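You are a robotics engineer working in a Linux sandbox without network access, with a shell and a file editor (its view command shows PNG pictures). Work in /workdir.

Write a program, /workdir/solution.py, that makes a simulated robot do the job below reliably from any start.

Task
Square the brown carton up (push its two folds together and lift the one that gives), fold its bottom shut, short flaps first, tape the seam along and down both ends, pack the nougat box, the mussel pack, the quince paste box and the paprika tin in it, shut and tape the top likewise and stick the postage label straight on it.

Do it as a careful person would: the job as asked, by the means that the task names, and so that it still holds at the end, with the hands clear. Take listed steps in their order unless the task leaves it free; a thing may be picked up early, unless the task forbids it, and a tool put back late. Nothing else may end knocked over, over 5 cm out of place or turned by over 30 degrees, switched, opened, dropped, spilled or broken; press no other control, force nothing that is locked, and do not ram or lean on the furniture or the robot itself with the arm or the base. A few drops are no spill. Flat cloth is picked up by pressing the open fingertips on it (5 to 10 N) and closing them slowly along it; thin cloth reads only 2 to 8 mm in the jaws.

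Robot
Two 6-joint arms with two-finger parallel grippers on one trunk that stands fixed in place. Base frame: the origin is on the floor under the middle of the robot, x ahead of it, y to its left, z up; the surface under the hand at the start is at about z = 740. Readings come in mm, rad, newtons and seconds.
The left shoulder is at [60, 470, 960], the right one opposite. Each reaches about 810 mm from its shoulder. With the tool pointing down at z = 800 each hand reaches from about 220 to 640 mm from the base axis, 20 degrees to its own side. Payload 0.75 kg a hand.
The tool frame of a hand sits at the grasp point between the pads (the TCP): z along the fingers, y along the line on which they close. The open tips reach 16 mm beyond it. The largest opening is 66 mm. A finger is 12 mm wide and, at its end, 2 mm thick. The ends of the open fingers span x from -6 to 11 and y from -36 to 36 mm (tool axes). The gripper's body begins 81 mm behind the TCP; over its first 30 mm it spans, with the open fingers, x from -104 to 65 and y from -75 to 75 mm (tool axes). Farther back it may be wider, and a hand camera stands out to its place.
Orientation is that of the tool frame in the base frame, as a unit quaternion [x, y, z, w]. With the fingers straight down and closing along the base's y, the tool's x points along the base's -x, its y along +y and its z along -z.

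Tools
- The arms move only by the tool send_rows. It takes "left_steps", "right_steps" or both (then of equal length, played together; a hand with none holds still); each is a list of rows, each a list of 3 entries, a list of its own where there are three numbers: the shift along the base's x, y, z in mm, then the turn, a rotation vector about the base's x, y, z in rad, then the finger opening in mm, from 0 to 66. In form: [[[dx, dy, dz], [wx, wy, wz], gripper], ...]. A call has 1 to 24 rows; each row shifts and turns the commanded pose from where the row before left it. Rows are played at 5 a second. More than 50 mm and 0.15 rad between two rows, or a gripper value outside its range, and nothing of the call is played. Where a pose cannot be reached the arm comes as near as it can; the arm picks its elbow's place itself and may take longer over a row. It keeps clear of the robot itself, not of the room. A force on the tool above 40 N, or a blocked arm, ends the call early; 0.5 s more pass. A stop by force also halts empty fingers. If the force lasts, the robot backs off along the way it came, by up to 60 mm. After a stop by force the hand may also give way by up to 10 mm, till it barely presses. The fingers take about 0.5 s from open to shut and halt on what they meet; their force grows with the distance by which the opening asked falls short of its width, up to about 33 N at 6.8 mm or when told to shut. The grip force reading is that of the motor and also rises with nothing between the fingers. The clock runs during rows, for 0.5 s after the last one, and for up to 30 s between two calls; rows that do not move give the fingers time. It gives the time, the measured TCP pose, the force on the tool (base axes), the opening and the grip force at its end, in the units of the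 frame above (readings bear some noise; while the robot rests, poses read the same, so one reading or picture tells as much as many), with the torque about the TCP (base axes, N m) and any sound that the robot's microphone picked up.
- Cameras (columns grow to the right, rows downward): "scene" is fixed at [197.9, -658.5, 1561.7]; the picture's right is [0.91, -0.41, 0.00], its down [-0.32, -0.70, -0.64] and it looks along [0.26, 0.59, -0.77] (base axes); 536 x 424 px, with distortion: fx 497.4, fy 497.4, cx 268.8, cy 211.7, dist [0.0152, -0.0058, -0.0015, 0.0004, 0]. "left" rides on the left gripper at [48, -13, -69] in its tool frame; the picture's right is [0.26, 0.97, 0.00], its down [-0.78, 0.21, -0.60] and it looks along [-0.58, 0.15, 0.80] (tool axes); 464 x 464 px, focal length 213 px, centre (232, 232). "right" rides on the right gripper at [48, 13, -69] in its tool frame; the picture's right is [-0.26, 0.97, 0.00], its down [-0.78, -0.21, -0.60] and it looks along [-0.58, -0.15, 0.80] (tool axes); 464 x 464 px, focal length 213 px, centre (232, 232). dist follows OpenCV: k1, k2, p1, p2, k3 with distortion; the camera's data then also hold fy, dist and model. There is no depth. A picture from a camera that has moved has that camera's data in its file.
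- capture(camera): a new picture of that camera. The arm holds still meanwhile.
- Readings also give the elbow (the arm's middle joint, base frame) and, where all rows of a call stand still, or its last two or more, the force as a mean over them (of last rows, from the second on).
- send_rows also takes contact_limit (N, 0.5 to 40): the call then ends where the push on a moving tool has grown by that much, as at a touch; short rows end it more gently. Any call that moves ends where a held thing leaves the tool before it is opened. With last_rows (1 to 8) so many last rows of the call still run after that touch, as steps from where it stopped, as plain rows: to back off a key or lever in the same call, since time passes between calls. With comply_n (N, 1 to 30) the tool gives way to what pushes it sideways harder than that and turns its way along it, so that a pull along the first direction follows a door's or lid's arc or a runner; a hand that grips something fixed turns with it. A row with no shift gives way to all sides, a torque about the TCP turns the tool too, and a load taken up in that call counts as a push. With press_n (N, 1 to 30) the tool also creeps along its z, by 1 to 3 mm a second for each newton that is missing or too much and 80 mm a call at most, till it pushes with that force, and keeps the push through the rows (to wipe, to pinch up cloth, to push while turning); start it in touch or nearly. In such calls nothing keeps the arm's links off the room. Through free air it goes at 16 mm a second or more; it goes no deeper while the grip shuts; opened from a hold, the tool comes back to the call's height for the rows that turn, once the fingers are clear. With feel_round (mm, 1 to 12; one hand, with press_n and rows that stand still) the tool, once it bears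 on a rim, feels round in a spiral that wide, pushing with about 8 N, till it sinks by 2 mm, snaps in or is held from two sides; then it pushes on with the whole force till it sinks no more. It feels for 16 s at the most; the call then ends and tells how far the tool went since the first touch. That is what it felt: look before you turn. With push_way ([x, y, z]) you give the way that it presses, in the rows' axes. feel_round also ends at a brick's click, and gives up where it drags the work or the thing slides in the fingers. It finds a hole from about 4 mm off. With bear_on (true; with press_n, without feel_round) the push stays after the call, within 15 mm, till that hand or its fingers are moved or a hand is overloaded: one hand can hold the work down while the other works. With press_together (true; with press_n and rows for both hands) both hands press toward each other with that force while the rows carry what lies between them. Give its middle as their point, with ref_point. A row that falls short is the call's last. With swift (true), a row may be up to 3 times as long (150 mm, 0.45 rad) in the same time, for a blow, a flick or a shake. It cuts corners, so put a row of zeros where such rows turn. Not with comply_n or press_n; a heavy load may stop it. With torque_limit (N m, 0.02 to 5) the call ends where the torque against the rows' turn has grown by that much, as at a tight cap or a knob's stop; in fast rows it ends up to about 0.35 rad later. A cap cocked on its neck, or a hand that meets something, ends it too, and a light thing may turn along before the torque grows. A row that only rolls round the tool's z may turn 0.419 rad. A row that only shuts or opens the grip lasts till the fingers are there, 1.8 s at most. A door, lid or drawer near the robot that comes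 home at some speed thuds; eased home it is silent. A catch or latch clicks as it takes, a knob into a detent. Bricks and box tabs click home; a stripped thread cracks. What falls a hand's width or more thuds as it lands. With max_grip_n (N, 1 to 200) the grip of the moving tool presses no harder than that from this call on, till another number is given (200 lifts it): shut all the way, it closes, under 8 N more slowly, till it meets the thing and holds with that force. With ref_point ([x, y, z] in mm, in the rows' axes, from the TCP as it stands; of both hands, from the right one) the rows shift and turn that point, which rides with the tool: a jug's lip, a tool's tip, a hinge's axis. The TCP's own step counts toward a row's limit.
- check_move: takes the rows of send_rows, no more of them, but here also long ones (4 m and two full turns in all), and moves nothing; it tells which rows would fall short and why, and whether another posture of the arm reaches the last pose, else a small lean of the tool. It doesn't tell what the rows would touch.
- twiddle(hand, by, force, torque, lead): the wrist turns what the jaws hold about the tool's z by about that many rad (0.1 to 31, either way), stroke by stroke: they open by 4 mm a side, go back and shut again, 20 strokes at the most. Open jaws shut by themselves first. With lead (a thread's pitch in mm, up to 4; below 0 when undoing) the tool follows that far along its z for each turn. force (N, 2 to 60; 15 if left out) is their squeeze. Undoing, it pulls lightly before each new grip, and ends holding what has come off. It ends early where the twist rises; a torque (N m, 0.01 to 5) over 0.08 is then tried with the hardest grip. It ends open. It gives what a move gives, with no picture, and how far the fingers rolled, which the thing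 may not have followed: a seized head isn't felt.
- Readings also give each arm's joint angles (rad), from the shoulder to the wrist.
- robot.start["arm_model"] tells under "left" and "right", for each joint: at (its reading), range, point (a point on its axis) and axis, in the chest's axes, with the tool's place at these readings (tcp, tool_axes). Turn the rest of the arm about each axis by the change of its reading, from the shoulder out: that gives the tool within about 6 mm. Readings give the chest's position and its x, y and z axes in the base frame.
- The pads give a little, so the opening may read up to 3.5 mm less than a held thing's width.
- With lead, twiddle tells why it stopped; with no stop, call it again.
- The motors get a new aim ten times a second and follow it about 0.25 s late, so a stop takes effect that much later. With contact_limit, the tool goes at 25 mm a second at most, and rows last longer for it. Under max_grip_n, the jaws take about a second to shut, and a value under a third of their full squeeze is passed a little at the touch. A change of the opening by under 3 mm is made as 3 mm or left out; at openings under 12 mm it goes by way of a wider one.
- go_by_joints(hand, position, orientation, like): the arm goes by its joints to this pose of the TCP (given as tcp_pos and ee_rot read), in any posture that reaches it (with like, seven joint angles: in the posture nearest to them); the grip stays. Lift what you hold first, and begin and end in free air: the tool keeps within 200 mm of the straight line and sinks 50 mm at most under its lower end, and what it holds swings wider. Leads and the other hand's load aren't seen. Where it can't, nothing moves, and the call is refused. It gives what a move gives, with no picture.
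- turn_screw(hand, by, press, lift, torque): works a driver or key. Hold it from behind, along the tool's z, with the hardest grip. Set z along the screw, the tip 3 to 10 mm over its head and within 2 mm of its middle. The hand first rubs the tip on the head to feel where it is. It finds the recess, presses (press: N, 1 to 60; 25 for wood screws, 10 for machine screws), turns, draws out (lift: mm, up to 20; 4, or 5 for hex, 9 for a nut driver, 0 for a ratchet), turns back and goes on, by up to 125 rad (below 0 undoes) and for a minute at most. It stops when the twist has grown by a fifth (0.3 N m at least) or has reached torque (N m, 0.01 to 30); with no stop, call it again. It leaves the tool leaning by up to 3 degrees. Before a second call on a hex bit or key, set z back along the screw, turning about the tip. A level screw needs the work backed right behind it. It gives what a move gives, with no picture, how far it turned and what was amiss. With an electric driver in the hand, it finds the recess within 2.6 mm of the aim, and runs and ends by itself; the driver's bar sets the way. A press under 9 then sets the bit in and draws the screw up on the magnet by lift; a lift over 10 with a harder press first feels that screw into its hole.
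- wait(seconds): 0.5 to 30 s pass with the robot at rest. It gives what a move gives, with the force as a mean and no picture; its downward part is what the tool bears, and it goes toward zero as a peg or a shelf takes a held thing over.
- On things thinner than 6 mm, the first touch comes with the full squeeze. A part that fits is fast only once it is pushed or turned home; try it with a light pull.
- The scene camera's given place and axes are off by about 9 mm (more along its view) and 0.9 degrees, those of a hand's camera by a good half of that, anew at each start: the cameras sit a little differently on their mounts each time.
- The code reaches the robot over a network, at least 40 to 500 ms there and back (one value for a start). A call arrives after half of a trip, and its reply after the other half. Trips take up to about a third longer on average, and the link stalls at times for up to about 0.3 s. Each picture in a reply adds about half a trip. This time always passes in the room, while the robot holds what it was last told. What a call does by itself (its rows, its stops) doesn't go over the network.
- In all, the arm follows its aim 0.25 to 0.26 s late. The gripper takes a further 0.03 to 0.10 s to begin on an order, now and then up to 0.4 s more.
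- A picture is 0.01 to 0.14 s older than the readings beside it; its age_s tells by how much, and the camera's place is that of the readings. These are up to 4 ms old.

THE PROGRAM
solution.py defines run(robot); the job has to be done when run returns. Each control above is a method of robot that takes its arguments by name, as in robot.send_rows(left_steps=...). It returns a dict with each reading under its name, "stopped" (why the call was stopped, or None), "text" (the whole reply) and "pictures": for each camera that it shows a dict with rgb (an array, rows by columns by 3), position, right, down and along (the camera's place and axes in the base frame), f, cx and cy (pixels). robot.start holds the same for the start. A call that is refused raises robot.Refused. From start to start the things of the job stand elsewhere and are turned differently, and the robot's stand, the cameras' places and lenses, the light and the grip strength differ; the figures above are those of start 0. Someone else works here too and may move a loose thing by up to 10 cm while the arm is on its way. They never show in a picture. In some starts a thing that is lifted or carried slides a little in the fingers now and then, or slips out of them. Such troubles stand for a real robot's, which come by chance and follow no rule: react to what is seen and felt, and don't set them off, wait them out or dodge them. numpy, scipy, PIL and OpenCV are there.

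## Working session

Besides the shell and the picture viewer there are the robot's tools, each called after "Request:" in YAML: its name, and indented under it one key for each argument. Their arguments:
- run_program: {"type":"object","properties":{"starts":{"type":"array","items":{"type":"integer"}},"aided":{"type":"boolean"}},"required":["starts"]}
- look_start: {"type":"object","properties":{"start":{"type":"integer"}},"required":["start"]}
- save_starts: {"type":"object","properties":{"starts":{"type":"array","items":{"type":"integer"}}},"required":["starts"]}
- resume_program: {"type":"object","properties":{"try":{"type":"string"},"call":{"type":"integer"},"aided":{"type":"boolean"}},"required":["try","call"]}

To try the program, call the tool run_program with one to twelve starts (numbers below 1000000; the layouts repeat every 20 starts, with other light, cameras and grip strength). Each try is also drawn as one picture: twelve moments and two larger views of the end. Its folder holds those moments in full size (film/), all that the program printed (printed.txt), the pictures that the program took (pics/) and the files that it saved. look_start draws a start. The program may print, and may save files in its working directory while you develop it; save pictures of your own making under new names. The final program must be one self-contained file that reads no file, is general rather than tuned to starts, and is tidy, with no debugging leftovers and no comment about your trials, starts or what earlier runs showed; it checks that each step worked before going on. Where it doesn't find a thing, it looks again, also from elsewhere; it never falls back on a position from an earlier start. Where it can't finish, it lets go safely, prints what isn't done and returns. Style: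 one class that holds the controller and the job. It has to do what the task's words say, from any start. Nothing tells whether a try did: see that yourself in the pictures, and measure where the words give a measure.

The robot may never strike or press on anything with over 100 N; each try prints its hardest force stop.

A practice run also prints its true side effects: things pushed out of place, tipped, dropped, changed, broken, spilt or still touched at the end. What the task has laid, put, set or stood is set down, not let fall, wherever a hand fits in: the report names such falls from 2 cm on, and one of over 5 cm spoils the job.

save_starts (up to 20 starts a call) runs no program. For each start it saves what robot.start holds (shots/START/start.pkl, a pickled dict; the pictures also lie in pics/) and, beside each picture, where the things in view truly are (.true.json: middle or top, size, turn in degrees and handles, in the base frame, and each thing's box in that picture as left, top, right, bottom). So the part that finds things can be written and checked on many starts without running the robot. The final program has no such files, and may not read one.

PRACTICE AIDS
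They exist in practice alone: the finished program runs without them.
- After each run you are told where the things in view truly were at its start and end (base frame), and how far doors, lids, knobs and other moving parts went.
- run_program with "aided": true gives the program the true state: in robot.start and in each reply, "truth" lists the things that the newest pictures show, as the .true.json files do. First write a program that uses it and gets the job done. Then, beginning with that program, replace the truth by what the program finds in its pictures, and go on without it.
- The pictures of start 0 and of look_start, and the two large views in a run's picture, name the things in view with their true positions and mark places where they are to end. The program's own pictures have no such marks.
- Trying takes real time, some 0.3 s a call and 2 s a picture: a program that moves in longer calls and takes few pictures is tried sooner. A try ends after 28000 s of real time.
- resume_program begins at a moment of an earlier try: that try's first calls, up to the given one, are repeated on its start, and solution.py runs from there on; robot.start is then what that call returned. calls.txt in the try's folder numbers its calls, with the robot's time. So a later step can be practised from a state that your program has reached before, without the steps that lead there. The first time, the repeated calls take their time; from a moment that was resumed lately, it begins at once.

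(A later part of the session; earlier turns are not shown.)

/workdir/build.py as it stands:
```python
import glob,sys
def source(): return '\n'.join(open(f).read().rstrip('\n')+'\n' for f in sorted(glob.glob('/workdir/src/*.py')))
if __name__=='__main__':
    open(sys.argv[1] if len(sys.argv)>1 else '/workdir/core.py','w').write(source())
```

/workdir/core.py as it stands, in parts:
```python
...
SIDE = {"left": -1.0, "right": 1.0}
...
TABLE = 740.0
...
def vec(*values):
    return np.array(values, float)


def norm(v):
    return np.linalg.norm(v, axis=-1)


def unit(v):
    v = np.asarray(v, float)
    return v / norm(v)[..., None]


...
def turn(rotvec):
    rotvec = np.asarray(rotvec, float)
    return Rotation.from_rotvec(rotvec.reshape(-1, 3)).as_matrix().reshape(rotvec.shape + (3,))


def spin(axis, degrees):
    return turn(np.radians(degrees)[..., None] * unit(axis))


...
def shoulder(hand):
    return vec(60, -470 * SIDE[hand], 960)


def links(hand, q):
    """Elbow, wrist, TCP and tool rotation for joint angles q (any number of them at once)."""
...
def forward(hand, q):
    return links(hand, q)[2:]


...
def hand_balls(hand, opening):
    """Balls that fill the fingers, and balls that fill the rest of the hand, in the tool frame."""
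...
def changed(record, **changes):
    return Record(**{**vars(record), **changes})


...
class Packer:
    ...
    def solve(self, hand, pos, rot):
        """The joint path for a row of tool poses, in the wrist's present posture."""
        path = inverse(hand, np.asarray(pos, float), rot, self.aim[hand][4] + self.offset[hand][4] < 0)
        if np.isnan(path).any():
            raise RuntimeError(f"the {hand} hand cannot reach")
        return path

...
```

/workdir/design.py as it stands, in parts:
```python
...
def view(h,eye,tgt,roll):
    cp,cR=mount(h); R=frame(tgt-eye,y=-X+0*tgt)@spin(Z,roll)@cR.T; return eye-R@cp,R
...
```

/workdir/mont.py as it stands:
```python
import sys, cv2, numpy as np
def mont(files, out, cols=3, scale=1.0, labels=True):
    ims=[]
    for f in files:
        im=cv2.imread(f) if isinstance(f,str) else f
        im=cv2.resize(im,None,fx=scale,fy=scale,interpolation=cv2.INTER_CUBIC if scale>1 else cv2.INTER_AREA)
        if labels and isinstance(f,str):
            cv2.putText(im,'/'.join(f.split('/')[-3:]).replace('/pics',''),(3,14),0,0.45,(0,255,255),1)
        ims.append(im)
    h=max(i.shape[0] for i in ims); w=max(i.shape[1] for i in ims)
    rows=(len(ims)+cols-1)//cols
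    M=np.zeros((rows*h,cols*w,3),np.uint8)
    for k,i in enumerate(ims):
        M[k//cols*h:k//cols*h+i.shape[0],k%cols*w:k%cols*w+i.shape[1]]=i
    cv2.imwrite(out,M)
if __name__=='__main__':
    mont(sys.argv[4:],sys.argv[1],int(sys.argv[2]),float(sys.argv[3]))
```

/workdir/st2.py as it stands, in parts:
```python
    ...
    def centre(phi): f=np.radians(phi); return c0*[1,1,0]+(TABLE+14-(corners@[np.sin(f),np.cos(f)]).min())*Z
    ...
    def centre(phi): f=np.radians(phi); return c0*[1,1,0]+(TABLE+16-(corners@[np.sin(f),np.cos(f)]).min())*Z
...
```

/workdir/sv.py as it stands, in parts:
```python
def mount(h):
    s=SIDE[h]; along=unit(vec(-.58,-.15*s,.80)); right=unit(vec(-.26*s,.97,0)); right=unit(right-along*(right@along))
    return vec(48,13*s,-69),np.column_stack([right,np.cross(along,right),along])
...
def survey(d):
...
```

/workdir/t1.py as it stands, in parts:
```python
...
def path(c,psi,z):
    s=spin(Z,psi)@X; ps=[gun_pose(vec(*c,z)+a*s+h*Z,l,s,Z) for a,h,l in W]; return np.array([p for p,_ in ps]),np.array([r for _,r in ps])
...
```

Request:
run_program:
  starts: [0,5,6,10,14]
  aided: true

```text
start 0: the program ran to its end; ended at 119 s after 54 calls; force stops 0; side effects: none; picture: runs/080_start0/film.png
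truly, at the start (base frame, mm): brown carton middle [498.0, -206.0, 742.0], turned -124.0 degrees; nougat box middle [327.0, 102.0, 759.0], turned -87.0 degrees; brown carton inside top [463.0, -182.0, 816.0], turned -124.0 degrees; mussel pack middle [412.0, 118.0, 762.0], turned -92.0 degrees; quince paste box middle [514.0, -6.0, 766.0], turned -93.0 degrees; paprika tin middle [394.0, -7.0, 781.0], turned -83.0 degrees; postage label middle [527.0, 120.0, 823.0], turned -89.0 degrees; parcel board middle [453.0, 69.0, 744.0], turned -89.0 degrees; label feeder middle [553.0, 120.0, 785.0], turned -89.0 degrees; brown carton back bottom flap middle [346.0, -278.0, 751.0], turned to 0.0 degrees (shut 90.0, open 0.0); brown carton right bottom flap middle [331.0, -307.0, 744.0], turned to -0.0 degrees (shut 90.0, open 0.0); brown carton back wall middle [416.0, -326.0, 751.0], turned to 178.0 degrees (shut 90.0, open 0.0); brown carton left bottom flap middle [450.0, -133.0, 748.0], turned to 0.0 degrees (shut 90.0, open 0.0); brown carton front bottom flap middle [428.0, -158.0, 742.0], turned to 0.0 degrees (shut 90.0, open 0.0); brown carton right wall middle [398.0, -353.0, 744.0], turned to 2.0 degrees (shut 90.0, open 0.0); brown carton left wall middle [517.0, -179.0, 748.0], turned to 2.0 degrees (shut 90.0, open 0.0)
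truly, at the end (base frame, mm): brown carton middle [498.0, -206.0, 742.0], turned -124.0 degrees; nougat box middle [327.0, 102.0, 759.0], turned -87.0 degrees; brown carton inside top [463.0, -182.0, 816.0], turned -124.0 degrees; mussel pack middle [412.0, 118.0, 762.0], turned -92.0 degrees; quince paste box middle [514.0, -6.0, 766.0], turned -93.0 degrees; paprika tin middle [394.0, -7.0, 781.0], turned -83.0 degrees; postage label middle [527.0, 120.0, 823.0], turned -89.0 degrees; red tape gun middle [448.0, -575.0, 777.0], turned 3.0 degrees; tape gun board middle [450.0, -587.0, 744.0], turned -87.0 degrees; brown carton right wall middle [398.0, -353.0, 744.0], turned to 2.0 degrees (shut 90.0, open 0.0); brown carton right bottom flap middle [331.0, -307.0, 744.0], turned to -0.0 degrees (shut 90.0, open 0.0); brown carton back wall middle [416.0, -326.0, 751.0], turned to 178.0 degrees (shut 90.0, open 0.0); brown carton back top flap middle [487.0, -374.0, 751.0], turned to 0.0 degrees (shut 90.0, open 0.0); brown carton back bottom flap middle [346.0, -278.0, 751.0], turned to 0.0 degrees (shut 90.0, open 0.0)
truly, parts that move: brown carton back bottom flap turns from 90 (shut) to 0 (open) degrees: 0 at the start, 0 to 0 on the way, 0 at the end; brown carton right bottom flap turns from 90 (shut) to 0 (open) degrees: -0 at the start, -0 to -0 on the way, -0 at the end; brown carton back wall turns from 90 (shut) to 0 (open) degrees: 178 at the start, 178 to 178 on the way, 178 at the end; brown carton left bottom flap turns from 90 (shut) to 0 (open) degrees: 0 at the start, 0 to 0 on the way, 0 at the end; brown carton front bottom flap turns from 90 (shut) to 0 (open) degrees: 0 at the start, 0 to 0 on the way, 0 at the end; brown carton right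 wall turns from 90 (shut) to 0 (open) degrees: 2 at the start, 2 to 2 on the way, 2 at the end; brown carton left wall turns from 90 (shut) to 0 (open) degrees: 2 at the start, 2 to 2 on the way, 2 at the end; brown carton right top flap turns from 90 (shut) to 0 (open) degrees: -0 at the start, -0 to -0 on the way, -0 at the end
119.0

start 5: the program ran to its end; ended at 116 s after 54 calls; force stops 0; side effects: none; picture: runs/080_start5/film.png
truly, at the start (base frame, mm): brown carton middle [358.0, -229.0, 742.0], turned -94.0 degrees; nougat box middle [448.0, 209.0, 759.0], turned 174.0 degrees; brown carton inside top [316.0, -226.0, 816.0], turned -94.0 degrees; mussel pack middle [452.0, 122.0, 762.0], turned 169.0 degrees; quince paste box middle [315.0, 40.0, 766.0], turned 168.0 degrees; paprika tin middle [331.0, 159.0, 781.0], turned 178.0 degrees; postage label middle [437.0, 8.0, 823.0], turned 172.0 degrees; brown carton left wall middle [360.0, -196.0, 748.0], turned to 2.0 degrees (shut 90.0, open 0.0); brown carton left top flap middle [441.0, -202.0, 748.0], turned to 0.0 degrees (shut 90.0, open 0.0); brown carton left bottom flap middle [279.0, -191.0, 748.0], turned to 0.0 degrees (shut 90.0, open 0.0); brown carton front top flap middle [443.0, -235.0, 742.0], turned to 0.0 degrees (shut 90.0, open 0.0); brown carton front bottom flap middle [273.0, -223.0, 742.0], turned to 0.0 degrees (shut 90.0, open 0.0); brown carton back wall middle [348.0, -374.0, 751.0], turned to 178.0 degrees (shut 90.0, open 0.0); label feeder middle [433.0, -17.0, 785.0], turned 172.0 degrees; brown carton back top flap middle [433.0, -379.0, 751.0], turned to 0.0 degrees (shut 90.0, open 0.0); brown carton back bottom flap middle [263.0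, -368.0, 751.0], turned to 0.0 degrees (shut 90.0, open 0.0)
truly, at the end (base frame, mm): nougat box middle [448.0, 209.0, 759.0], turned 174.0 degrees; brown carton inside top [316.0, -226.0, 816.0], turned -94.0 degrees; mussel pack middle [452.0, 122.0, 762.0], turned 169.0 degrees; quince paste box middle [315.0, 40.0, 766.0], turned 168.0 degrees; paprika tin middle [331.0, 159.0, 781.0], turned 178.0 degrees; postage label middle [437.0, 8.0, 823.0], turned 172.0 degrees; red tape gun middle [411.0, -575.0, 777.0], turned -1.0 degrees; tape gun board middle [412.0, -587.0, 744.0], turned -91.0 degrees; brown carton right bottom flap middle [265.0, -400.0, 744.0], turned to -0.0 degrees (shut 90.0, open 0.0); brown carton back bottom flap middle [263.0, -368.0, 751.0], turned to 0.0 degrees (shut 90.0, open 0.0); brown carton back wall middle [348.0, -374.0, 751.0], turned to 178.0 degrees (shut 90.0, open 0.0); brown carton back top flap middle [433.0, -379.0, 751.0], turned to 0.0 degrees (shut 90.0, open 0.0)
truly, parts that move: brown carton left wall turns from 90 (shut) to 0 (open) degrees: 2 at the start, 2 to 2 on the way, 2 at the end; brown carton left top flap turns from 90 (shut) to 0 (open) degrees: 0 at the start, 0 to 0 on the way, 0 at the end; brown carton left bottom flap turns from 90 (shut) to 0 (open) degrees: 0 at the start, 0 to 0 on the way, 0 at the end; brown carton front top flap turns from 90 (shut) to 0 (open) degrees: 0 at the start, 0 to 0 on the way, 0 at the end; brown carton front bottom flap turns from 90 (shut) to 0 (open) degrees: 0 at the start, 0 to 0 on the way, 0 at the end; brown carton back wall turns from 90 (shut) to 0 (open) degrees: 178 at the start, 178 to 178 on the way, 178 at the end; brown carton back top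 flap turns from 90 (shut) to 0 (open) degrees: 0 at the start, 0 to 0 on the way, 0 at the end; brown carton back bottom flap turns from 90 (shut) to 0 (open) degrees: 0 at the start, 0 to 0 on the way, 0 at the end
116.0

start 6: the program ran to its end; ended at 117 s after 54 calls; force stops 0; side effects: none; picture: runs/080_start6/film.png
truly, at the start (base frame, mm): brown carton middle [431.0, -128.0, 742.0], turned -90.0 degrees; nougat box middle [572.0, 200.0, 759.0], turned 87.0 degrees; brown carton inside top [388.0, -128.0, 816.0], turned -90.0 degrees; mussel pack middle [486.0, 193.0, 762.0], turned 82.0 degrees; quince paste box middle [398.0, 326.0, 766.0], turned 81.0 degrees; paprika tin middle [518.0, 315.0, 781.0], turned 91.0 degrees; postage label middle [372.0, 203.0, 823.0], turned 85.0 degrees; label feeder middle [346.0, 206.0, 785.0], turned 85.0 degrees; brown carton left bottom flap middle [349.0, -95.0, 748.0], turned to 0.0 degrees (shut 90.0, open 0.0); brown carton front bottom flap middle [345.0, -128.0, 742.0], turned to 0.0 degrees (shut 90.0, open 0.0); brown carton left wall middle [431.0, -95.0, 748.0], turned to 2.0 degrees (shut 90.0, open 0.0); parcel board middle [451.0, 246.0, 744.0], turned 85.0 degrees; brown carton left top flap middle [512.0, -95.0, 748.0], turned to 0.0 degrees (shut 90.0, open 0.0); brown carton back bottom flap middle [346.0, -273.0, 751.0], turned to 0.0 degrees (shut 90.0, open 0.0); brown carton front top flap middle [516.0, -128.0, 742.0], turned to 0.0 degrees (shut 90.0, open 0.0); brown carton back wall middle [431.0, -273.0, 751.0], turned to 178.0 degrees (shut 90.0, open 0.0)
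truly, at the end (base frame, mm): nougat box middle [572.0, 200.0, 759.0], turned 87.0 degrees; brown carton inside top [388.0, -128.0, 816.0], turned -90.0 degrees; mussel pack middle [486.0, 193.0, 762.0], turned 82.0 degrees; quince paste box middle [398.0, 326.0, 766.0], turned 81.0 degrees; paprika tin middle [518.0, 315.0, 781.0], turned 91.0 degrees; postage label middle [372.0, 203.0, 823.0], turned 85.0 degrees; red tape gun middle [459.0, -477.0, 777.0], turned 0.0 degrees; tape gun board middle [460.0, -490.0, 744.0], turned -90.0 degrees; brown carton right bottom flap middle [349.0, -305.0, 744.0], turned to -0.0 degrees (shut 90.0, open 0.0); brown carton back bottom flap middle [346.0, -273.0, 751.0], turned to 0.0 degrees (shut 90.0, open 0.0); brown carton right wall middle [431.0, -306.0, 744.0], turned to 2.0 degrees (shut 90.0, open 0.0); brown carton back wall middle [431.0, -273.0, 751.0], turned to 178.0 degrees (shut 90.0, open 0.0)
truly, parts that move: brown carton left bottom flap turns from 90 (shut) to 0 (open) degrees: 0 at the start, 0 to 0 on the way, 0 at the end; brown carton front bottom flap turns from 90 (shut) to 0 (open) degrees: 0 at the start, 0 to 0 on the way, 0 at the end; brown carton left wall turns from 90 (shut) to 0 (open) degrees: 2 at the start, 2 to 2 on the way, 2 at the end; brown carton left top flap turns from 90 (shut) to 0 (open) degrees: 0 at the start, 0 to 0 on the way, 0 at the end; brown carton back bottom flap turns from 90 (shut) to 0 (open) degrees: 0 at the start, 0 to 0 on the way, 0 at the end; brown carton front top flap turns from 90 (shut) to 0 (open) degrees: 0 at the start, 0 to 0 on the way, 0 at the end; brown carton back wall turns from 90 (shut) to 0 (open) degrees: 178 at the start, 178 to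 178 on the way, 178 at the end; brown carton back top flap turns from 90 (shut) to 0 (open) degrees: 0 at the start, 0 to 0 on the way, 0 at the end
117.2

start 10: the program ran to its end; ended at 123 s after 54 calls; force stops 0; side effects: none; picture: runs/080_start10/film.png
truly, at the start (base frame, mm): brown carton middle [330.0, -305.0, 742.0], turned -73.0 degrees; nougat box middle [332.0, -79.0, 759.0], turned -7.0 degrees; brown carton inside top [290.0, -317.0, 816.0], turned -73.0 degrees; mussel pack middle [330.0, 7.0, 762.0], turned -12.0 degrees; quince paste box middle [470.0, 86.0, 766.0], turned -13.0 degrees; paprika tin middle [451.0, -32.0, 781.0], turned -3.0 degrees; postage label middle [348.0, 121.0, 823.0], turned -9.0 degrees; label feeder middle [353.0, 147.0, 785.0], turned -9.0 degrees; parcel board middle [386.0, 39.0, 744.0], turned -9.0 degrees; brown carton left bottom flap middle [243.0, -297.0, 748.0], turned to 0.0 degrees (shut 90.0, open 0.0); brown carton left wall middle [320.0, -273.0, 748.0], turned to 2.0 degrees (shut 90.0, open 0.0); brown carton front bottom flap middle [249.0, -330.0, 742.0], turned to 0.0 degrees (shut 90.0, open 0.0); brown carton back bottom flap middle [291.0, -468.0, 751.0], turned to 0.0 degrees (shut 90.0, open 0.0); brown carton back wall middle [373.0, -443.0, 751.0], turned to 178.0 degrees (shut 90.0, open 0.0); brown carton left top flap middle [398.0, -249.0, 748.0], turned to 0.0 degrees (shut 90.0, open 0.0); brown carton front top flap middle [411.0, -279.0, 742.0], turned to 0.0 degrees (shut 90.0, open 0.0)
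truly, at the end (base frame, mm): brown carton middle [330.0, -305.0, 742.0], turned -73.0 degrees; nougat box middle [332.0, -79.0, 759.0], turned -7.0 degrees; brown carton inside top [290.0, -317.0, 816.0], turned -73.0 degrees; mussel pack middle [330.0, 7.0, 762.0], turned -12.0 degrees; quince paste box middle [470.0, 86.0, 766.0], turned -13.0 degrees; paprika tin middle [451.0, -32.0, 781.0], turned -3.0 degrees; postage label middle [348.0, 121.0, 823.0], turned -9.0 degrees; red tape gun middle [383.0, -645.0, 777.0], turned 5.0 degrees; brown carton right bottom flap middle [305.0, -498.0, 744.0], turned to -0.0 degrees (shut 90.0, open 0.0); brown carton back bottom flap middle [291.0, -468.0, 751.0], turned to 0.0 degrees (shut 90.0, open 0.0); brown carton right wall middle [382.0, -474.0, 744.0], turned to 2.0 degrees (shut 90.0, open 0.0); brown carton back wall middle [373.0, -443.0, 751.0], turned to 178.0 degrees (shut 90.0, open 0.0); tape gun board middle [386.0, -657.0, 744.0], turned -85.0 degrees; brown carton right top flap middle [460.0, -450.0, 744.0], turned to -0.0 degrees (shut 90.0, open 0.0); brown carton back top flap middle [454.0, -418.0, 751.0], turned to 0.0 degrees (shut 90.0, open 0.0); brown carton front bottom flap middle [249.0, -330.0, 742.0], turned to 0.0 degrees (shut 90.0, open 0.0)
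truly, parts that move: brown carton left bottom flap turns from 90 (shut) to 0 (open) degrees: 0 at the start, 0 to 0 on the way, 0 at the end; brown carton left wall turns from 90 (shut) to 0 (open) degrees: 2 at the start, 2 to 2 on the way, 2 at the end; brown carton front bottom flap turns from 90 (shut) to 0 (open) degrees: 0 at the start, 0 to 0 on the way, 0 at the end; brown carton back bottom flap turns from 90 (shut) to 0 (open) degrees: 0 at the start, 0 to 0 on the way, 0 at the end; brown carton back wall turns from 90 (shut) to 0 (open) degrees: 178 at the start, 178 to 178 on the way, 178 at the end; brown carton left top flap turns from 90 (shut) to 0 (open) degrees: 0 at the start, 0 to 0 on the way, 0 at the end; brown carton front top flap turns from 90 (shut) to 0 (open) degrees: 0 at the start, 0 to 0 on the way, 0 at the end; brown carton right bottom flap turns from 90 (shut) to 0 (open) degrees: -0 at the start, -0 to -0 on the way, -0 at the end
122.2

start 14: the program ran to its end; ended at 139 s after 54 calls; force stops 0; side effects: none; picture: runs/080_start14/film.png
truly, at the start (base frame, mm): nougat box middle [501.0, 395.0, 759.0], turned 174.0 degrees; brown carton inside top [349.0, -56.0, 816.0], turned -104.0 degrees; mussel pack middle [504.0, 309.0, 762.0], turned 169.0 degrees; quince paste box middle [366.0, 227.0, 766.0], turned 168.0 degrees; paprika tin middle [383.0, 346.0, 781.0], turned 178.0 degrees; postage label middle [488.0, 195.0, 823.0], turned 172.0 degrees; parcel board middle [449.0, 276.0, 744.0], turned 172.0 degrees; brown carton left bottom flap middle [320.0, -14.0, 748.0], turned to 0.0 degrees (shut 90.0, open 0.0); brown carton front bottom flap middle [308.0, -45.0, 742.0], turned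 to 0.0 degrees (shut 90.0, open 0.0); label feeder middle [484.0, 169.0, 785.0], turned 172.0 degrees; brown carton left wall middle [398.0, -34.0, 748.0], turned to 2.0 degrees (shut 90.0, open 0.0); brown carton back bottom flap middle [272.0, -186.0, 751.0], turned to 0.0 degrees (shut 90.0, open 0.0); brown carton back wall middle [355.0, -206.0, 751.0], turned to 178.0 degrees (shut 90.0, open 0.0); brown carton left top flap middle [477.0, -54.0, 748.0], turned to 0.0 degrees (shut 90.0, open 0.0); brown carton front top flap middle [473.0, -87.0, 742.0], turned to 0.0 degrees (shut 90.0, open 0.0); yellow t-shirt middle [723.0, 285.0, 776.0], its own corners (two of the hem, then the upper outer ends) [[644.0, 280.0, 745.0], [716.0, 289.0, 745.0], [772.0, 186.0, 745.0], [668.0, 361.0, 745.0]], the middle of its top edge [806.0, 263.0, 749.0], 20% lying open
truly, at the end (base frame, mm): brown carton middle [390.0, -66.0, 742.0], turned -104.0 degrees; nougat box middle [501.0, 395.0, 759.0], turned 174.0 degrees; brown carton inside top [349.0, -56.0, 816.0], turned -104.0 degrees; mussel pack middle [504.0, 309.0, 762.0], turned 169.0 degrees; quince paste box middle [366.0, 227.0, 766.0], turned 168.0 degrees; paprika tin middle [383.0, 346.0, 781.0], turned 178.0 degrees; postage label middle [488.0, 195.0, 823.0], turned 172.0 degrees; red tape gun middle [429.0, -472.0, 777.0], turned 13.0 degrees; tape gun board middle [433.0, -484.0, 744.0], turned -77.0 degrees; brown carton right wall middle [347.0, -238.0, 744.0], turned to 2.0 degrees (shut 90.0, open 0.0)
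truly, parts that move: brown carton left bottom flap turns from 90 (shut) to 0 (open) degrees: 0 at the start, 0 to 0 on the way, 0 at the end; brown carton front bottom flap turns from 90 (shut) to 0 (open) degrees: 0 at the start, 0 to 0 on the way, 0 at the end; brown carton left wall turns from 90 (shut) to 0 (open) degrees: 2 at the start, 2 to 2 on the way, 2 at the end; brown carton back bottom flap turns from 90 (shut) to 0 (open) degrees: 0 at the start, 0 to 0 on the way, 0 at the end; brown carton back wall turns from 90 (shut) to 0 (open) degrees: 178 at the start, 178 to 178 on the way, 178 at the end; brown carton left top flap turns from 90 (shut) to 0 (open) degrees: 0 at the start, 0 to 0 on the way, 0 at the end; brown carton front top flap turns from 90 (shut) to 0 (open) degrees: 0 at the start, 0 to 0 on the way, 0 at the end; brown carton back top flap turns from 90 (shut) to 0 (open) degrees: 0 at the start, 0 to 0 on the way, 0 at the end
137.9
```

```bash
cd /workdir; python3 mont.py v/a.png 7 0.55 $(ls runs/080_start0/pics/*.png | grep -v /000_)
```

```text
(no output)
```

View /workdir/v/a.png

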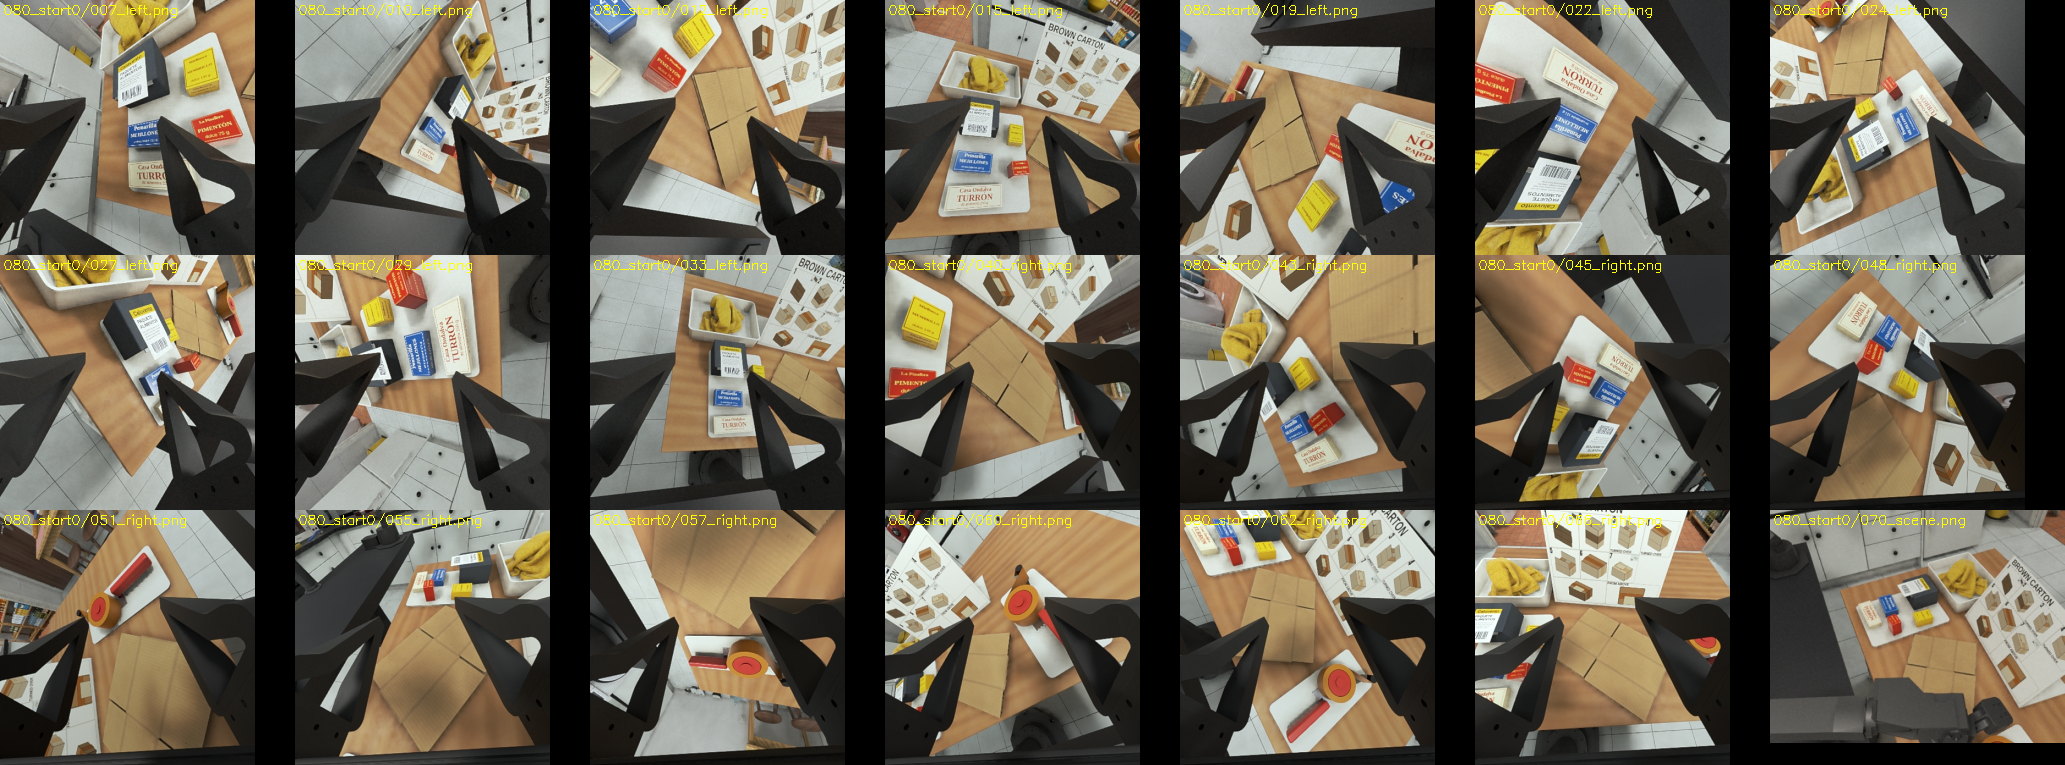

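```bash
cd /workdir; cat > src/12_vision.py <<'E'

def project(view, points):
    local = (points - view.pos) @ view.rot
    return view.centre + view.focal * local[..., :2] / np.maximum(local[..., 2:], 1e-3)


def sights(view, pixels):
    """The directions in which pixels look, in the camera's own axes."""
    return unit(np.insert((pixels - view.centre) / view.focal, 2, 1.0, axis=-1))


def sample(image, pixels):
    """An image's values at any array of pixel places; zero outside it."""
    flat = np.clip(pixels, -5, 5000).astype(np.float32).reshape(-1, 2)
    rows = np.resize(flat, (len(flat) // 1000 + 1, 1000, 2))
    values = cv2.remap(image, rows, None, cv2.INTER_LINEAR)
    return values.reshape((-1,) + image.shape[2:])[:len(flat)].reshape(pixels.shape[:-1] + image.shape[2:])


def plane(xs, ys, z):
    """Points of a level plane, with x along the rows and y along the columns."""
    return np.stack(np.meshgrid(xs, ys, [z], indexing="ij"), -1)[:, :, 0].astype(float)


def open_sight(view, centres, radii):
    """1 where the picture is clear of some balls, else 0."""
    height, width = view.rgb.shape[:2]
    ways = sights(view, plane(np.arange(1.5, width, 4), np.arange(1.5, height, 4), 0)[..., :2]) @ view.rot.T
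    to = centres - view.pos
    outside = norm(to) > radii + 5
    to, radii = to[outside], radii[outside]
    clear = (ways @ to.T < np.sqrt(norm(to) ** 2 - radii ** 2)).all(-1).T
    clear = cv2.resize(clear.astype(np.float32), (width, height), interpolation=cv2.INTER_NEAREST)
    return cv2.erode(clear, np.ones((7, 7)), borderValue=0)


def features(view, step=1.25):
    """Keypoints of a picture, found where it is laid out flat on the table: pixels, places, descriptors."""
    points = plane(np.arange(100, 1000, step), np.arange(-900, 650, step), TABLE + 20)
    pixels = project(view, points)
    grey = sample(cv2.cvtColor(view.rgb, cv2.COLOR_RGB2GRAY), pixels)
    steep = (view.pos - points)[..., 2] > 0.45 * norm(view.pos - points)
    mask = cv2.erode((steep & (sample(view.clear, pixels) > 0.99)).astype(np.uint8), np.ones((9, 9)))
    sift = cv2.SIFT_create(1500, contrastThreshold=0.02)
    keys = {key.pt: cv2.KeyPoint(*key.pt, key.size, 0, key.response, key.octave) for key in sift.detect(grey, mask)}
    keys, descriptors = sift.compute(grey, [key for key in keys.values() if key.size < 14])
    if len(keys) < 2:
        return Record(pixels=np.zeros((0, 2)), places=np.zeros((0, 3)), descriptors=np.zeros((0, 128)))
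    places = points[0, 0] + step * np.array([(key.pt[1] - 0.25, key.pt[0] - 0.25, 0) for key in keys])
    return Record(pixels=project(view, places), places=places, descriptors=unit(np.sqrt(descriptors)))


def matches(views):
    """Pairs of sights that seem to show the same spot: the two views' numbers and the two directions."""
    found, pairs = [features(view) for view in views], []
    for (i, a), (j, b) in itertools.combinations(enumerate(found), 2):
        if min(len(a.places), len(b.places)) < 2:
            continue
        far = np.sqrt(np.maximum(2 - 2 * a.descriptors @ b.descriptors.T, 0))
        far[norm(a.places[:, None] - b.places) > 200] = 2
        best, (first, second) = far.argmin(1), np.partition(far, 1, axis=1)[:, :2].T
        good = np.flatnonzero((first < 0.8 * second) & (first < 0.5) & (far.argmin(0)[best] == np.arange(len(best))))
        pairs += [(i, j, sights(views[i], a.pixels[k]), sights(views[j], b.pixels[best[k]]))
                  for k in good[np.argsort(first[good])[:60]]]
    return [np.array(column) for column in zip(*pairs)]


def crossing(pos, rot, pairs):
    """Where pairs of sights pass each other, and the angle (rad) by which they miss."""
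    i, j, a, b = pairs
    a, b, base = np.einsum("nij,nj->ni", rot[i], a), np.einsum("nij,nj->ni", rot[j], b), pos[j] - pos[i]
    across = np.cross(a, b)
    miss = (across * base).sum(-1) / np.hypot(norm(np.cross(a, base)), norm(np.cross(b, base)))
    far = (np.cross(base, b) * across).sum(-1) / np.maximum((across * across).sum(-1), 1e-9)
    return pos[i] + far[:, None] * a, miss

E
cat > vt.py <<'E'
exec(open('/workdir/dev.py').read())
def arm_balls(h,q,gap):
    f,b=hand_balls(h,gap); l=np.vstack([f,b]); e,w,p,R=links(h,q); part=np.linspace(0,1,8)[:,None]
    return np.vstack([p+l[:,:3]@R.T,e+part*(w-e),shoulder(h)+part*(e-shoulder(h))]),np.r_[l[:,3]*1.15+1,np.full(8,42.),np.full(8,55.)]
def load(run):
    D=pickle.load(open(glob.glob('/workdir/runs/%s/survey.pkl'%run)[0],'rb')); V=[]; T={}
    for d in D:
        p=d['pic']; c=d['cam']; v=Record(camera=c,rgb=p['rgb'],focal=vec(p['f'],p.get('fy',p['f'])),centre=vec(p['cx'],p['cy']),pos=np.array(p['position']),rot=np.column_stack([p['right'],p['down'],p['along']]))
        if 'dist' in p: v.rgb=cv2.undistort(v.rgb,np.array([[v.focal[0],0,v.centre[0]],[0,v.focal[1],v.centre[1]],[0,0,1]]),np.array(p['dist']))
        if c in SIDE: tp,tR=d['pose'][c]; v.mount=(v.pos-tp)@tR,tR.T@v.rot; v.q=d['q'][c]; v.slip=d['slip'][c]
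        else: v.mount=v.pos,v.rot
        B=[arm_balls(h,d['q'][h],66) for h in SIDE]; v.clear=open_sight(v,np.vstack([b[0] for b in B]),np.concatenate([b[1] for b in B])); V.append(v)
        for t in d['truth']: T[t['name']]=t
    return V,T
E
cat > t2.py <<'E'
exec(open('/workdir/vt.py').read())
from mont import mont
V,T=load('080_start0')
t=time.time(); P=matches(V); print(time.time()-t,len(P[0]))
M=np.zeros((21,21),int); np.add.at(M,(P[0],P[1]),1); print((M+M.T).sum(1))
mont([(v.rgb[...,::-1]*(.5+.5*v.clear[...,None])+(1-v.clear[...,None])*[0,60,0]).astype('u1') for v in (V[0],V[12],V[20])],'v/a.png',3,.8)
E
python3 t2.py
```

```text
8.483627319335938 6330
[813 734 467 850 435 658 883 528 764 839 422 788 791 812 109 393  82  74 855 550 813]
```

View /workdir/v/a.png

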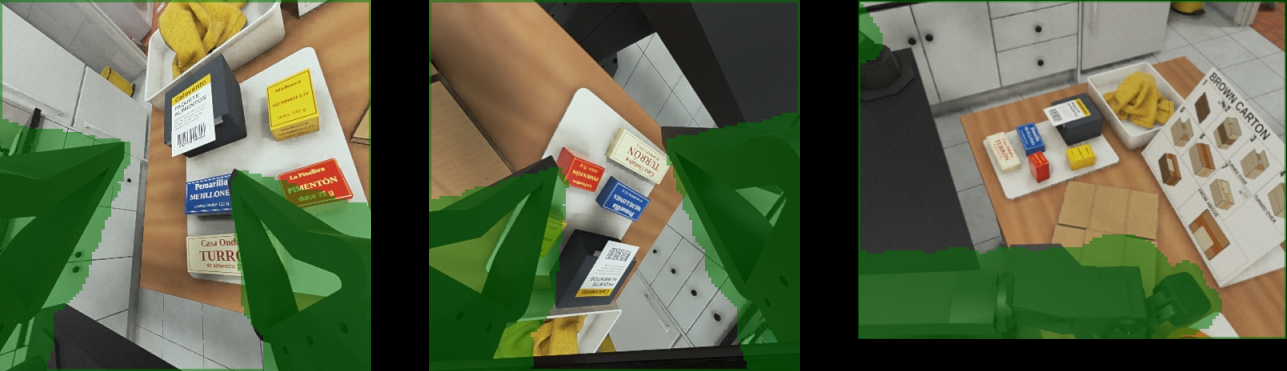

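```bash
cd /workdir; sed -i 's/l\[:,3\]\*1.15+1/l[:,3]*1.05+3/' vt.py; cat > t3.py <<'E'
exec(open('/workdir/vt.py').read())
def gtau(h,q):
    e,w,p,R=links(h,q); S=shoulder(h); qs=np.vstack([q,q+1e-5*np.eye(6)]); e,w,p,R=links(h,qs)
    U=1.2*(e[:,2]+960)/2+1.0*(e[:,2]+w[:,2])/2+.9*(w[:,2]+70*R[:,2,2]); return -(U[1:]-U[0])/1e-5*9.81e-3
def bundle(V,P,mode=0,slack=0,x0=None):
    n=len(V); hs=list(SIDE); sd=np.r_[np.tile(np.r_[[.04]*6,[4]*3,[.006]*3,[.002*(mode&1>0)]*6,[.003*(mode&2>0)]*6,.005*(mode&4>0)],2),[7]*3,[.015]*3,np.tile([.8]*3+[.002]*3,n)*slack]; on=sd>0
    G=[gtau(v.camera,v.q) if v.camera in SIDE else 0 for v in V]
    idx={h:[i for i,v in enumerate(V) if v.camera==h] for h in hs}
    def poses(z):
        x=np.zeros(len(sd)); x[on]=z*sd[on]; pos=np.zeros((n,3)); rot=np.zeros((n,3,3))
        for k,h in enumerate(hs):
            y=x[25*k:]; ii=idx[h]; p,R=forward(h,np.array([V[i].q+y[:6]+y[12:18]*G[i]+y[18:24]*V[i].slip for i in ii])); m=V[ii[0]].mount
            pos[ii]=p+R@(m[0]+y[6:9]); rot[ii]=R@turn(y[9:12])@m[1]; rot[ii]=rot[ii]*[1,1,1+y[24]]
        pos[-1]=V[-1].mount[0]+x[50:53]; rot[-1]=turn(x[53:56])@V[-1].mount[1]
        s=x[56:].reshape(n,6); return pos+s[:,:3],turn(s[:,3:])@rot,x
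    z=np.zeros(on.sum()); 
    if x0 is not None: z=x0[on]/sd[on]
    for sc in ((.05,.025,.012,.006,.003,.002,.002) if x0 is None else (.003,.002,.002)):
        for it in range(2):
            pts,m=crossing(*poses(z)[:2],P); w=1/(1+(m/sc)**2)/max(sc,.004)
            J=np.array([(crossing(*poses(z+1e-3*e)[:2],P)[1]-m)/1e-3 for e in np.eye(len(z))]).T*w[:,None]
            z=z-np.linalg.solve(J.T@J+np.eye(len(z)),J.T@(m*w)+z)
    pos,rot,x=poses(z); pts,m=crossing(pos,rot,P); return pos,rot,x,pts,m
if __name__=='__main__':
  for s in (0,5,6,10,14):
    V,T=load('080_start%d'%s); f='v/pairs%d.pkl'%s
    if not os.path.exists(f): pickle.dump(matches(V),open(f,'wb'))
    P=pickle.load(open(f,'rb')); x0=None
    for mode,slack in ((0,0),(1,0),(2,0),(4,0),(7,0),(0,1),(1,1)):
        t=time.time(); pos,rot,x,pts,m=bundle(V,P,mode,slack,x0); 
        if x0 is None: x0=x
        ok=np.abs(m)<.006; out=[]
        for nme in ('nougat box','mussel pack','quince paste box','paprika tin','postage label'):
            tt=T[nme]; l=(pts-tt['centre'])@spin(Z,tt['yaw']); hs=np.array(tt['size'])/2; k=ok&(np.abs(l[:,:2])<hs[:2]-3).all(1)&(np.abs(l[:,2]-hs[2])<15); out.append(np.median(l[k,2]-hs[2]))
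        print(s,mode,slack,'%.1fs'%(time.time()-t),'inl %.2f med %.2f'%(ok.mean(),np.median(np.abs(m[ok]))*1000),'dz',np.round(out,1),'L',np.degrees(x[:6]).round(1),I(x[6:9]),'R',np.degrees(x[25:31]).round(1),I(x[31:34]))
        if mode==7: print('     g',I(x[12:18]*1e4),'|',I(x[37:43]*1e4),'bl',I(x[18:24]*1e4),'|',I(x[43:49]*1e4),'f',x[[24,49]]*100)
E
python3 t3.py
```

```text
0 0 0 0.6s inl 0.82 med 0.65 dz [-1.6 -2.2 -3.3 -1.9 -2.5] L [ 0.8  0.3  0.3 -0.  -0.1 -0.1] 4 2 -6 R [-0.6  0.   0.5  0.3  3.1 -1.2] -3 3 -9
0 1 0 0.4s inl 0.82 med 0.62 dz [-1.9 -2.5 -3.4 -2.2 -2.6] L [ 0.8  0.1  0.1 -0.  -0.2 -0.2] 4 2 -6 R [-0.6  0.1  0.6  0.4  3.1 -1.2] -3 3 -9
0 2 0 0.4s inl 0.82 med 0.61 dz [-1.6 -2.  -2.8 -1.7 -2.1] L [ 0.8  0.1  0.4 -0.  -0.2 -0.2] 4 2 -6 R [-0.6  0.1  0.5  0.3  3.1 -1.3] -3 3 -9
0 4 0 0.3s inl 0.82 med 0.63 dz [-1.7 -2.4 -3.4 -2.2 -2.6] L [ 0.8  0.3  0.3 -0.  -0.1 -0.1] 4 1 -7 R [-0.6  0.   0.6  0.3  3.1 -1.2] -3 3 -9
0 7 0 0.5s inl 0.82 med 0.59 dz [-1.9 -2.3 -3.1 -2.  -2.3] L [ 0.7  0.  -0.1 -0.  -0.2 -0.2] 4 2 -7 R [-0.7  0.2  0.2  0.3  3.1 -1.3] -3 3 -9
     g 0 2 20 -2 9 0 | 0 -2 9 10 6 0 bl -0 2 -0 -9 -2 -1 | -9 -0 2 -4 3 2 f [ 0.25 -0.09]
0 0 1 1.3s inl 0.82 med 0.54 dz [-1.7 -2.2 -2.9 -1.9 -2.5] L [ 0.8  0.1  0.3 -0.  -0.2 -0.2] 4 2 -6 R [-0.7  0.1  0.5  0.3  3.1 -1.3] -3 3 -9
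0 1 1 1.4s inl 0.82 med 0.54 dz [-1.9 -2.4 -3.2 -2.1 -2.7] L [ 0.8  0.2  0.2 -0.  -0.2 -0.2] 4 2 -6 R [-0.7  0.2  0.3  0.3  3.1 -1.3] -3 3 -9
5 0 0 0.6s inl 0.81 med 0.68 dz [1.  1.  0.7 1.  0.6] L [ 0.7 -0.1  0.1 -1.2  0.1 -0.2] -3 4 6 R [-0.8  0.1  0.   1.5  1.8  1.3] -6 -1 4
5 1 0 0.4s inl 0.81 med 0.61 dz [0.3 0.3 0.1 0.5 0. ] L [ 0.6 -0.1  0.1 -1.2  0.1 -0.2] -4 5 6 R [-0.8  0.6 -0.3  1.5  1.8  1.3] -6 -1 4
5 2 0 0.4s inl 0.81 med 0.61 dz [0.9 1.  0.8 1.  0.8] L [ 0.7 -0.2  0.1 -1.2  0.1 -0.2] -4 5 6 R [-0.8 -0.1  0.1  1.5  1.7  1.3] -6 -1 4
5 4 0 0.3s inl 0.81 med 0.68 dz [1.1 1.2 0.8 1.  0.8] L [ 0.7 -0.1  0.1 -1.2  0.1 -0.2] -3 4 6 R [-0.8  0.1 -0.   1.5  1.8  1.3] -6 -1 5
5 7 0 0.5s inl 0.81 med 0.58 dz [0.8 0.7 0.4 0.9 0.5] L [ 0.6 -0.2  0.2 -1.2  0.1 -0.2] -3 5 5 R [-0.8  0.5 -0.1  1.4  1.7  1.2] -6 -1 5
     g 0 -1 -1 24 -4 0 | 0 -5 -2 -23 -3 0 bl 1 -2 -2 -7 -4 -8 | -1 -12 -12 -7 4 2 f [ 0.27 -0.34]
5 0 1 1.3s inl 0.81 med 0.54 dz [0.8 0.8 0.6 0.9 0.9] L [ 0.6 -0.2  0.2 -1.1  0.1 -0.1] -3 4 6 R [-0.7  0.2 -0.1  1.4  1.7  1.2] -6 -0 4
5 1 1 1.5s inl 0.81 med 0.54 dz [0.9 0.8 0.6 1.  0.9] L [ 0.6 -0.2  0.3 -1.1  0.1 -0.1] -3 4 6 R [-0.7  0.5 -0.3  1.4  1.7  1.2] -6 -0 4
6 0 0 0.5s inl 0.80 med 0.69 dz [2.3 2.  1.8 2.6 2.4] L [-0.1 -0.2  0.1 -1.3 -0.1 -0.9] -2 5 8 R [ 0.3  0.  -0.3  0.3 -1.4 -0.9] -2 0 4
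6 1 0 0.3s inl 0.80 med 0.65 dz [2.5 2.3 2.1 2.5 2.6] L [ 0.  -0.2  0.5 -1.3 -0.1 -0.8] -2 4 8 R [ 0.3 -0.1 -0.4  0.3 -1.4 -0.9] -1 0 4
6 2 0 0.3s inl 0.80 med 0.63 dz [2.  1.9 1.3 2.1 2.3] L [ 0.  -0.  -0.1 -1.4 -0.1 -0.7] -2 4 8 R [ 0.2 -0.  -0.3  0.3 -1.4 -0.9] -1 1 4
6 4 0 0.2s inl 0.80 med 0.68 dz [2.3 1.9 1.7 2.5 2.4] L [-0.1 -0.2  0.1 -1.3 -0.1 -0.9] -2 5 8 R [ 0.3  0.  -0.3  0.3 -1.4 -0.9] -1 1 3
6 7 0 0.4s inl 0.80 med 0.62 dz [2.4 2.3 1.6 2.5 2.6] L [ 0.1 -0.1 -0.2 -1.4 -0.1 -0.7] -2 4 7 R [ 0.3 -0.2 -0.1  0.3 -1.4 -0.9] -1 1 3
     g 0 1 5 -5 -13 0 | 0 2 -3 -1 -3 0 bl -4 1 7 -7 -2 20 | 1 3 1 1 3 -2 f [0.16 0.28]
6 0 1 1.1s inl 0.80 med 0.54 dz [1.6 1.5 1.3 1.8 1.8] L [ 0.  -0.   0.  -1.4 -0.1 -0.8] -2 4 8 R [ 0.3 -0.  -0.2  0.4 -1.3 -0.8] -2 0 4
6 1 1 1.2s inl 0.80 med 0.54 dz [1.8 1.6 1.4 1.9 1.9] L [ 0.  -0.   0.1 -1.4 -0.1 -0.8] -2 4 8 R [ 0.3 -0.1 -0.2  0.4 -1.3 -0.8] -2 0 4
10 0 0 0.5s inl 0.75 med 0.86 dz [-1.7 -2.  -2.5 -2.2 -1.5] L [-0.1 -0.   0.8 -1.9  0.1 -2.1] 1 -5 -7 R [-0.1  0.1  0.   2.1 -1.9 -4.9] 3 -0 -4
10 1 0 0.3s inl 0.75 med 0.82 dz [-1.5 -1.8 -2.5 -2.  -1.4] L [-0.1 -0.1  0.8 -1.9  0.1 -2.1] 1 -5 -7 R [-0.   0.1 -0.2  2.1 -2.  -4.9] 3 -0 -4
10 2 0 0.3s inl 0.75 med 0.77 dz [-1.  -1.2 -1.8 -1.5 -0.9] L [-0.1 -0.2  0.9 -1.9  0.2 -2. ] 1 -5 -7 R [-0.   0.   0.2  2.1 -2.  -4.9] 3 -0 -5
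10 4 0 0.2s inl 0.75 med 0.86 dz [-1.7 -2.  -2.5 -2.1 -1.4] L [-0.1 -0.   0.8 -1.9  0.1 -2.1] 1 -5 -7 R [-0.1  0.1  0.   2.1 -1.9 -4.9] 3 -0 -4
10 7 0 0.4s inl 0.75 med 0.76 dz [-1.1 -1.2 -1.7 -1.4 -0.8] L [-0.1 -0.3  1.2 -1.9  0.2 -2. ] 1 -5 -7 R [-0.   0.2  0.   2.1 -2.  -4.9] 3 -0 -5
     g 0 2 -7 -1 9 0 | 0 -2 4 1 1 0 bl 3 -2 -1 4 7 7 | -3 -2 -8 -1 -1 4 f [ 0.   -0.09]
10 0 1 1.0s inl 0.75 med 0.71 dz [-1.6 -1.8 -2.4 -2.1 -1.3] L [-0.1 -0.1  0.9 -1.9  0.1 -2. ] 1 -6 -7 R [-0.1  0.1  0.1  2.1 -2.  -4.9] 3 -0 -4
10 1 1 1.1s inl 0.75 med 0.72 dz [-1.6 -1.9 -2.5 -2.1 -1.4] L [-0.1 -0.1  0.7 -1.9  0.1 -2. ] 1 -6 -6 R [-0.1  0.   0.   2.1 -2.  -4.9] 3 -0 -4
14 0 0 0.5s inl 0.68 med 0.87 dz [0.6 1.  1.5 0.9 2.8] L [-0.1 -0.7  0.8  0.   0.4 -1. ] -7 5 3 R [ 0.3 -0.2 -0.1 -0.8  0.8 -1.4] 4 2 -4
14 1 0 0.3s inl 0.68 med 0.83 dz [0.5 0.9 1.3 0.7 2.6] L [-0.1 -0.6  0.6  0.   0.4 -1. ] -6 5 3 R [ 0.2 -0.5  0.  -0.8  0.8 -1.4] 4 2 -4
14 2 0 0.3s inl 0.68 med 0.82 dz [0.3 0.6 1.  0.5 2.3] L [-0.2 -0.6  0.7  0.   0.3 -1.1] -7 5 3 R [ 0.3 -0.2 -0.2 -0.7  0.9 -1.4] 4 1 -3
14 4 0 0.2s inl 0.68 med 0.87 dz [0.6 1.  1.5 0.9 2.8] L [-0.1 -0.7  0.8  0.   0.4 -1. ] -7 5 3 R [ 0.3 -0.2 -0.1 -0.8  0.8 -1.4] 4 2 -3
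14 7 0 0.4s inl 0.68 med 0.81 dz [0.5 0.7 1.1 0.6 2.4] L [-0.1 -0.6  0.7  0.   0.3 -1. ] -6 5 3 R [ 0.3 -0.4 -0.1 -0.7  0.9 -1.4] 4 1 -3
     g 0 -0 0 -14 4 0 | 0 3 1 4 3 0 bl -0 -2 -1 2 -4 5 | 7 3 9 10 -2 -1 f [0.06 0.04]
14 0 1 1.0s inl 0.68 med 0.76 dz [0.8 0.8 1.  0.8 2.2] L [-0.1 -0.6  0.7 -0.   0.4 -1. ] -6 5 2 R [ 0.3 -0.3  0.  -0.7  0.8 -1.3] 4 2 -3
14 1 1 1.1s inl 0.68 med 0.75 dz [0.7 0.7 0.8 0.7 2.1] L [-0.1 -0.5  0.6  0.   0.4 -1. ] -6 4 2 R [ 0.3 -0.4  0.1 -0.7  0.8 -1.3] 4 2 -3
```

```bash
cd /workdir; sed -i 's/\[4\]\*3,\[.006\]/[MS]*3,[.006]/; s/^def gtau/MS=4\ndef gtau/' t3.py; cat > t4.py <<'E'
exec(open('/workdir/t3.py').read().split("if __name__")[0])
from mont import mont
ims=[]
for s in (0,5,6,10,14):
    V,T=load('080_start%d'%s); P=pickle.load(open('v/pairs%d.pkl'%s,'rb'))
    for MS in (4,40):
        pos,rot,x,pts,m=bundle(V,P); ok=np.abs(m)<.006; out=[]
        for nme in ('nougat box','mussel pack','quince paste box','paprika tin','postage label'):
            tt=T[nme]; l=(pts-tt['centre'])@spin(Z,tt['yaw']); hs=np.array(tt['size'])/2; k=ok&(np.abs(l[:,:2])<hs[:2]-3).all(1)&(np.abs(l[:,2]-hs[2])<15); out.append(np.median(l[k,2]-hs[2]))
        print(s,MS,np.round(out,1),x[6:9],np.degrees(x[9:12]),x[31:34],np.degrees(x[34:37]))
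    for k,h in enumerate(SIDE):
        vs=[v for v in V if v.camera==h]; med=np.median([v.rgb for v in vs],0).astype('u1'); v=vs[0]; y=x[25*k:]
        w=changed(v,pos=v.mount[0]+y[6:9],rot=turn(y[9:12])@v.mount[1])
        for sy in (-1,1):
            tip=np.array([(xx,sy*33,16) for xx in (-6,0,6)]); uv=project(w,tip); c=uv[1].astype(int); im=cv2.resize(med[c[1]-20:c[1]+20,c[0]-20:c[0]+20,::-1],None,fx=5,fy=5,interpolation=cv2.INTER_CUBIC)
            for p in uv: cv2.circle(im,tuple(((p-c+20.5)*5).astype(int).tolist()),2,(0,255,0),-1)
            ims.append(im)
mont(ims,'v/a.png',8,1)
E
python3 t4.py
```

```text
0 4 [-1.6 -2.2 -3.3 -1.9 -2.5] [ 4.23  1.53 -6.17] [-0.06  0.1  -0.01] [-3.5   2.86 -8.85] [-0.15 -1.05 -0.05]
0 40 [-1.7 -2.3 -3.3 -2.1 -2.6] [ 4.14  1.66 -6.36] [-0.03  0.14  0.  ] [-3.2   3.06 -8.76] [-0.13 -1.09 -0.03]
5 4 [1.  1.  0.7 1.  0.6] [-3.49  4.44  5.7 ] [-0.22 -0.4  -0.02] [-5.53 -0.69  4.16] [0.37 0.2  0.02]
5 40 [1.  1.1 0.8 1.  0.7] [-3.51  4.48  5.7 ] [-0.21 -0.4   0.01] [-5.59 -0.68  4.21] [0.37 0.2  0.03]
6 4 [2.3 2.  1.8 2.6 2.4] [-2.19  4.58  7.73] [-0.08  0.34 -0.  ] [-1.53  0.49  4.09] [-0.45  0.18 -0.03]
6 40 [2.3 2.  1.7 2.5 2.3] [-2.33  4.69  7.92] [-0.07  0.34  0.02] [-1.62  0.52  4.24] [-0.44  0.18 -0.02]
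10 4 [-1.7 -2.  -2.5 -2.2 -1.5] [ 1.33 -5.32 -6.82] [0.21 0.01 0.08] [ 2.91 -0.15 -4.18] [ 0.13 -0.67 -0.1 ]
10 40 [-1.7 -2.  -2.6 -2.2 -1.5] [ 1.34 -5.37 -6.84] [0.21 0.01 0.05] [ 2.97 -0.15 -4.23] [ 0.13 -0.67 -0.11]
14 4 [0.6 1.  1.5 0.9 2.8] [-6.55  4.58  3.04] [ 0.13 -0.18  0.01] [ 4.48  2.23 -3.55] [-0.05 -0.02 -0.04]
14 40 [0.6 1.  1.4 0.9 2.8] [-6.67  4.68  3.14] [ 0.15 -0.17  0.02] [ 4.77  2.34 -3.66] [-0.04 -0.05 -0.03]
```

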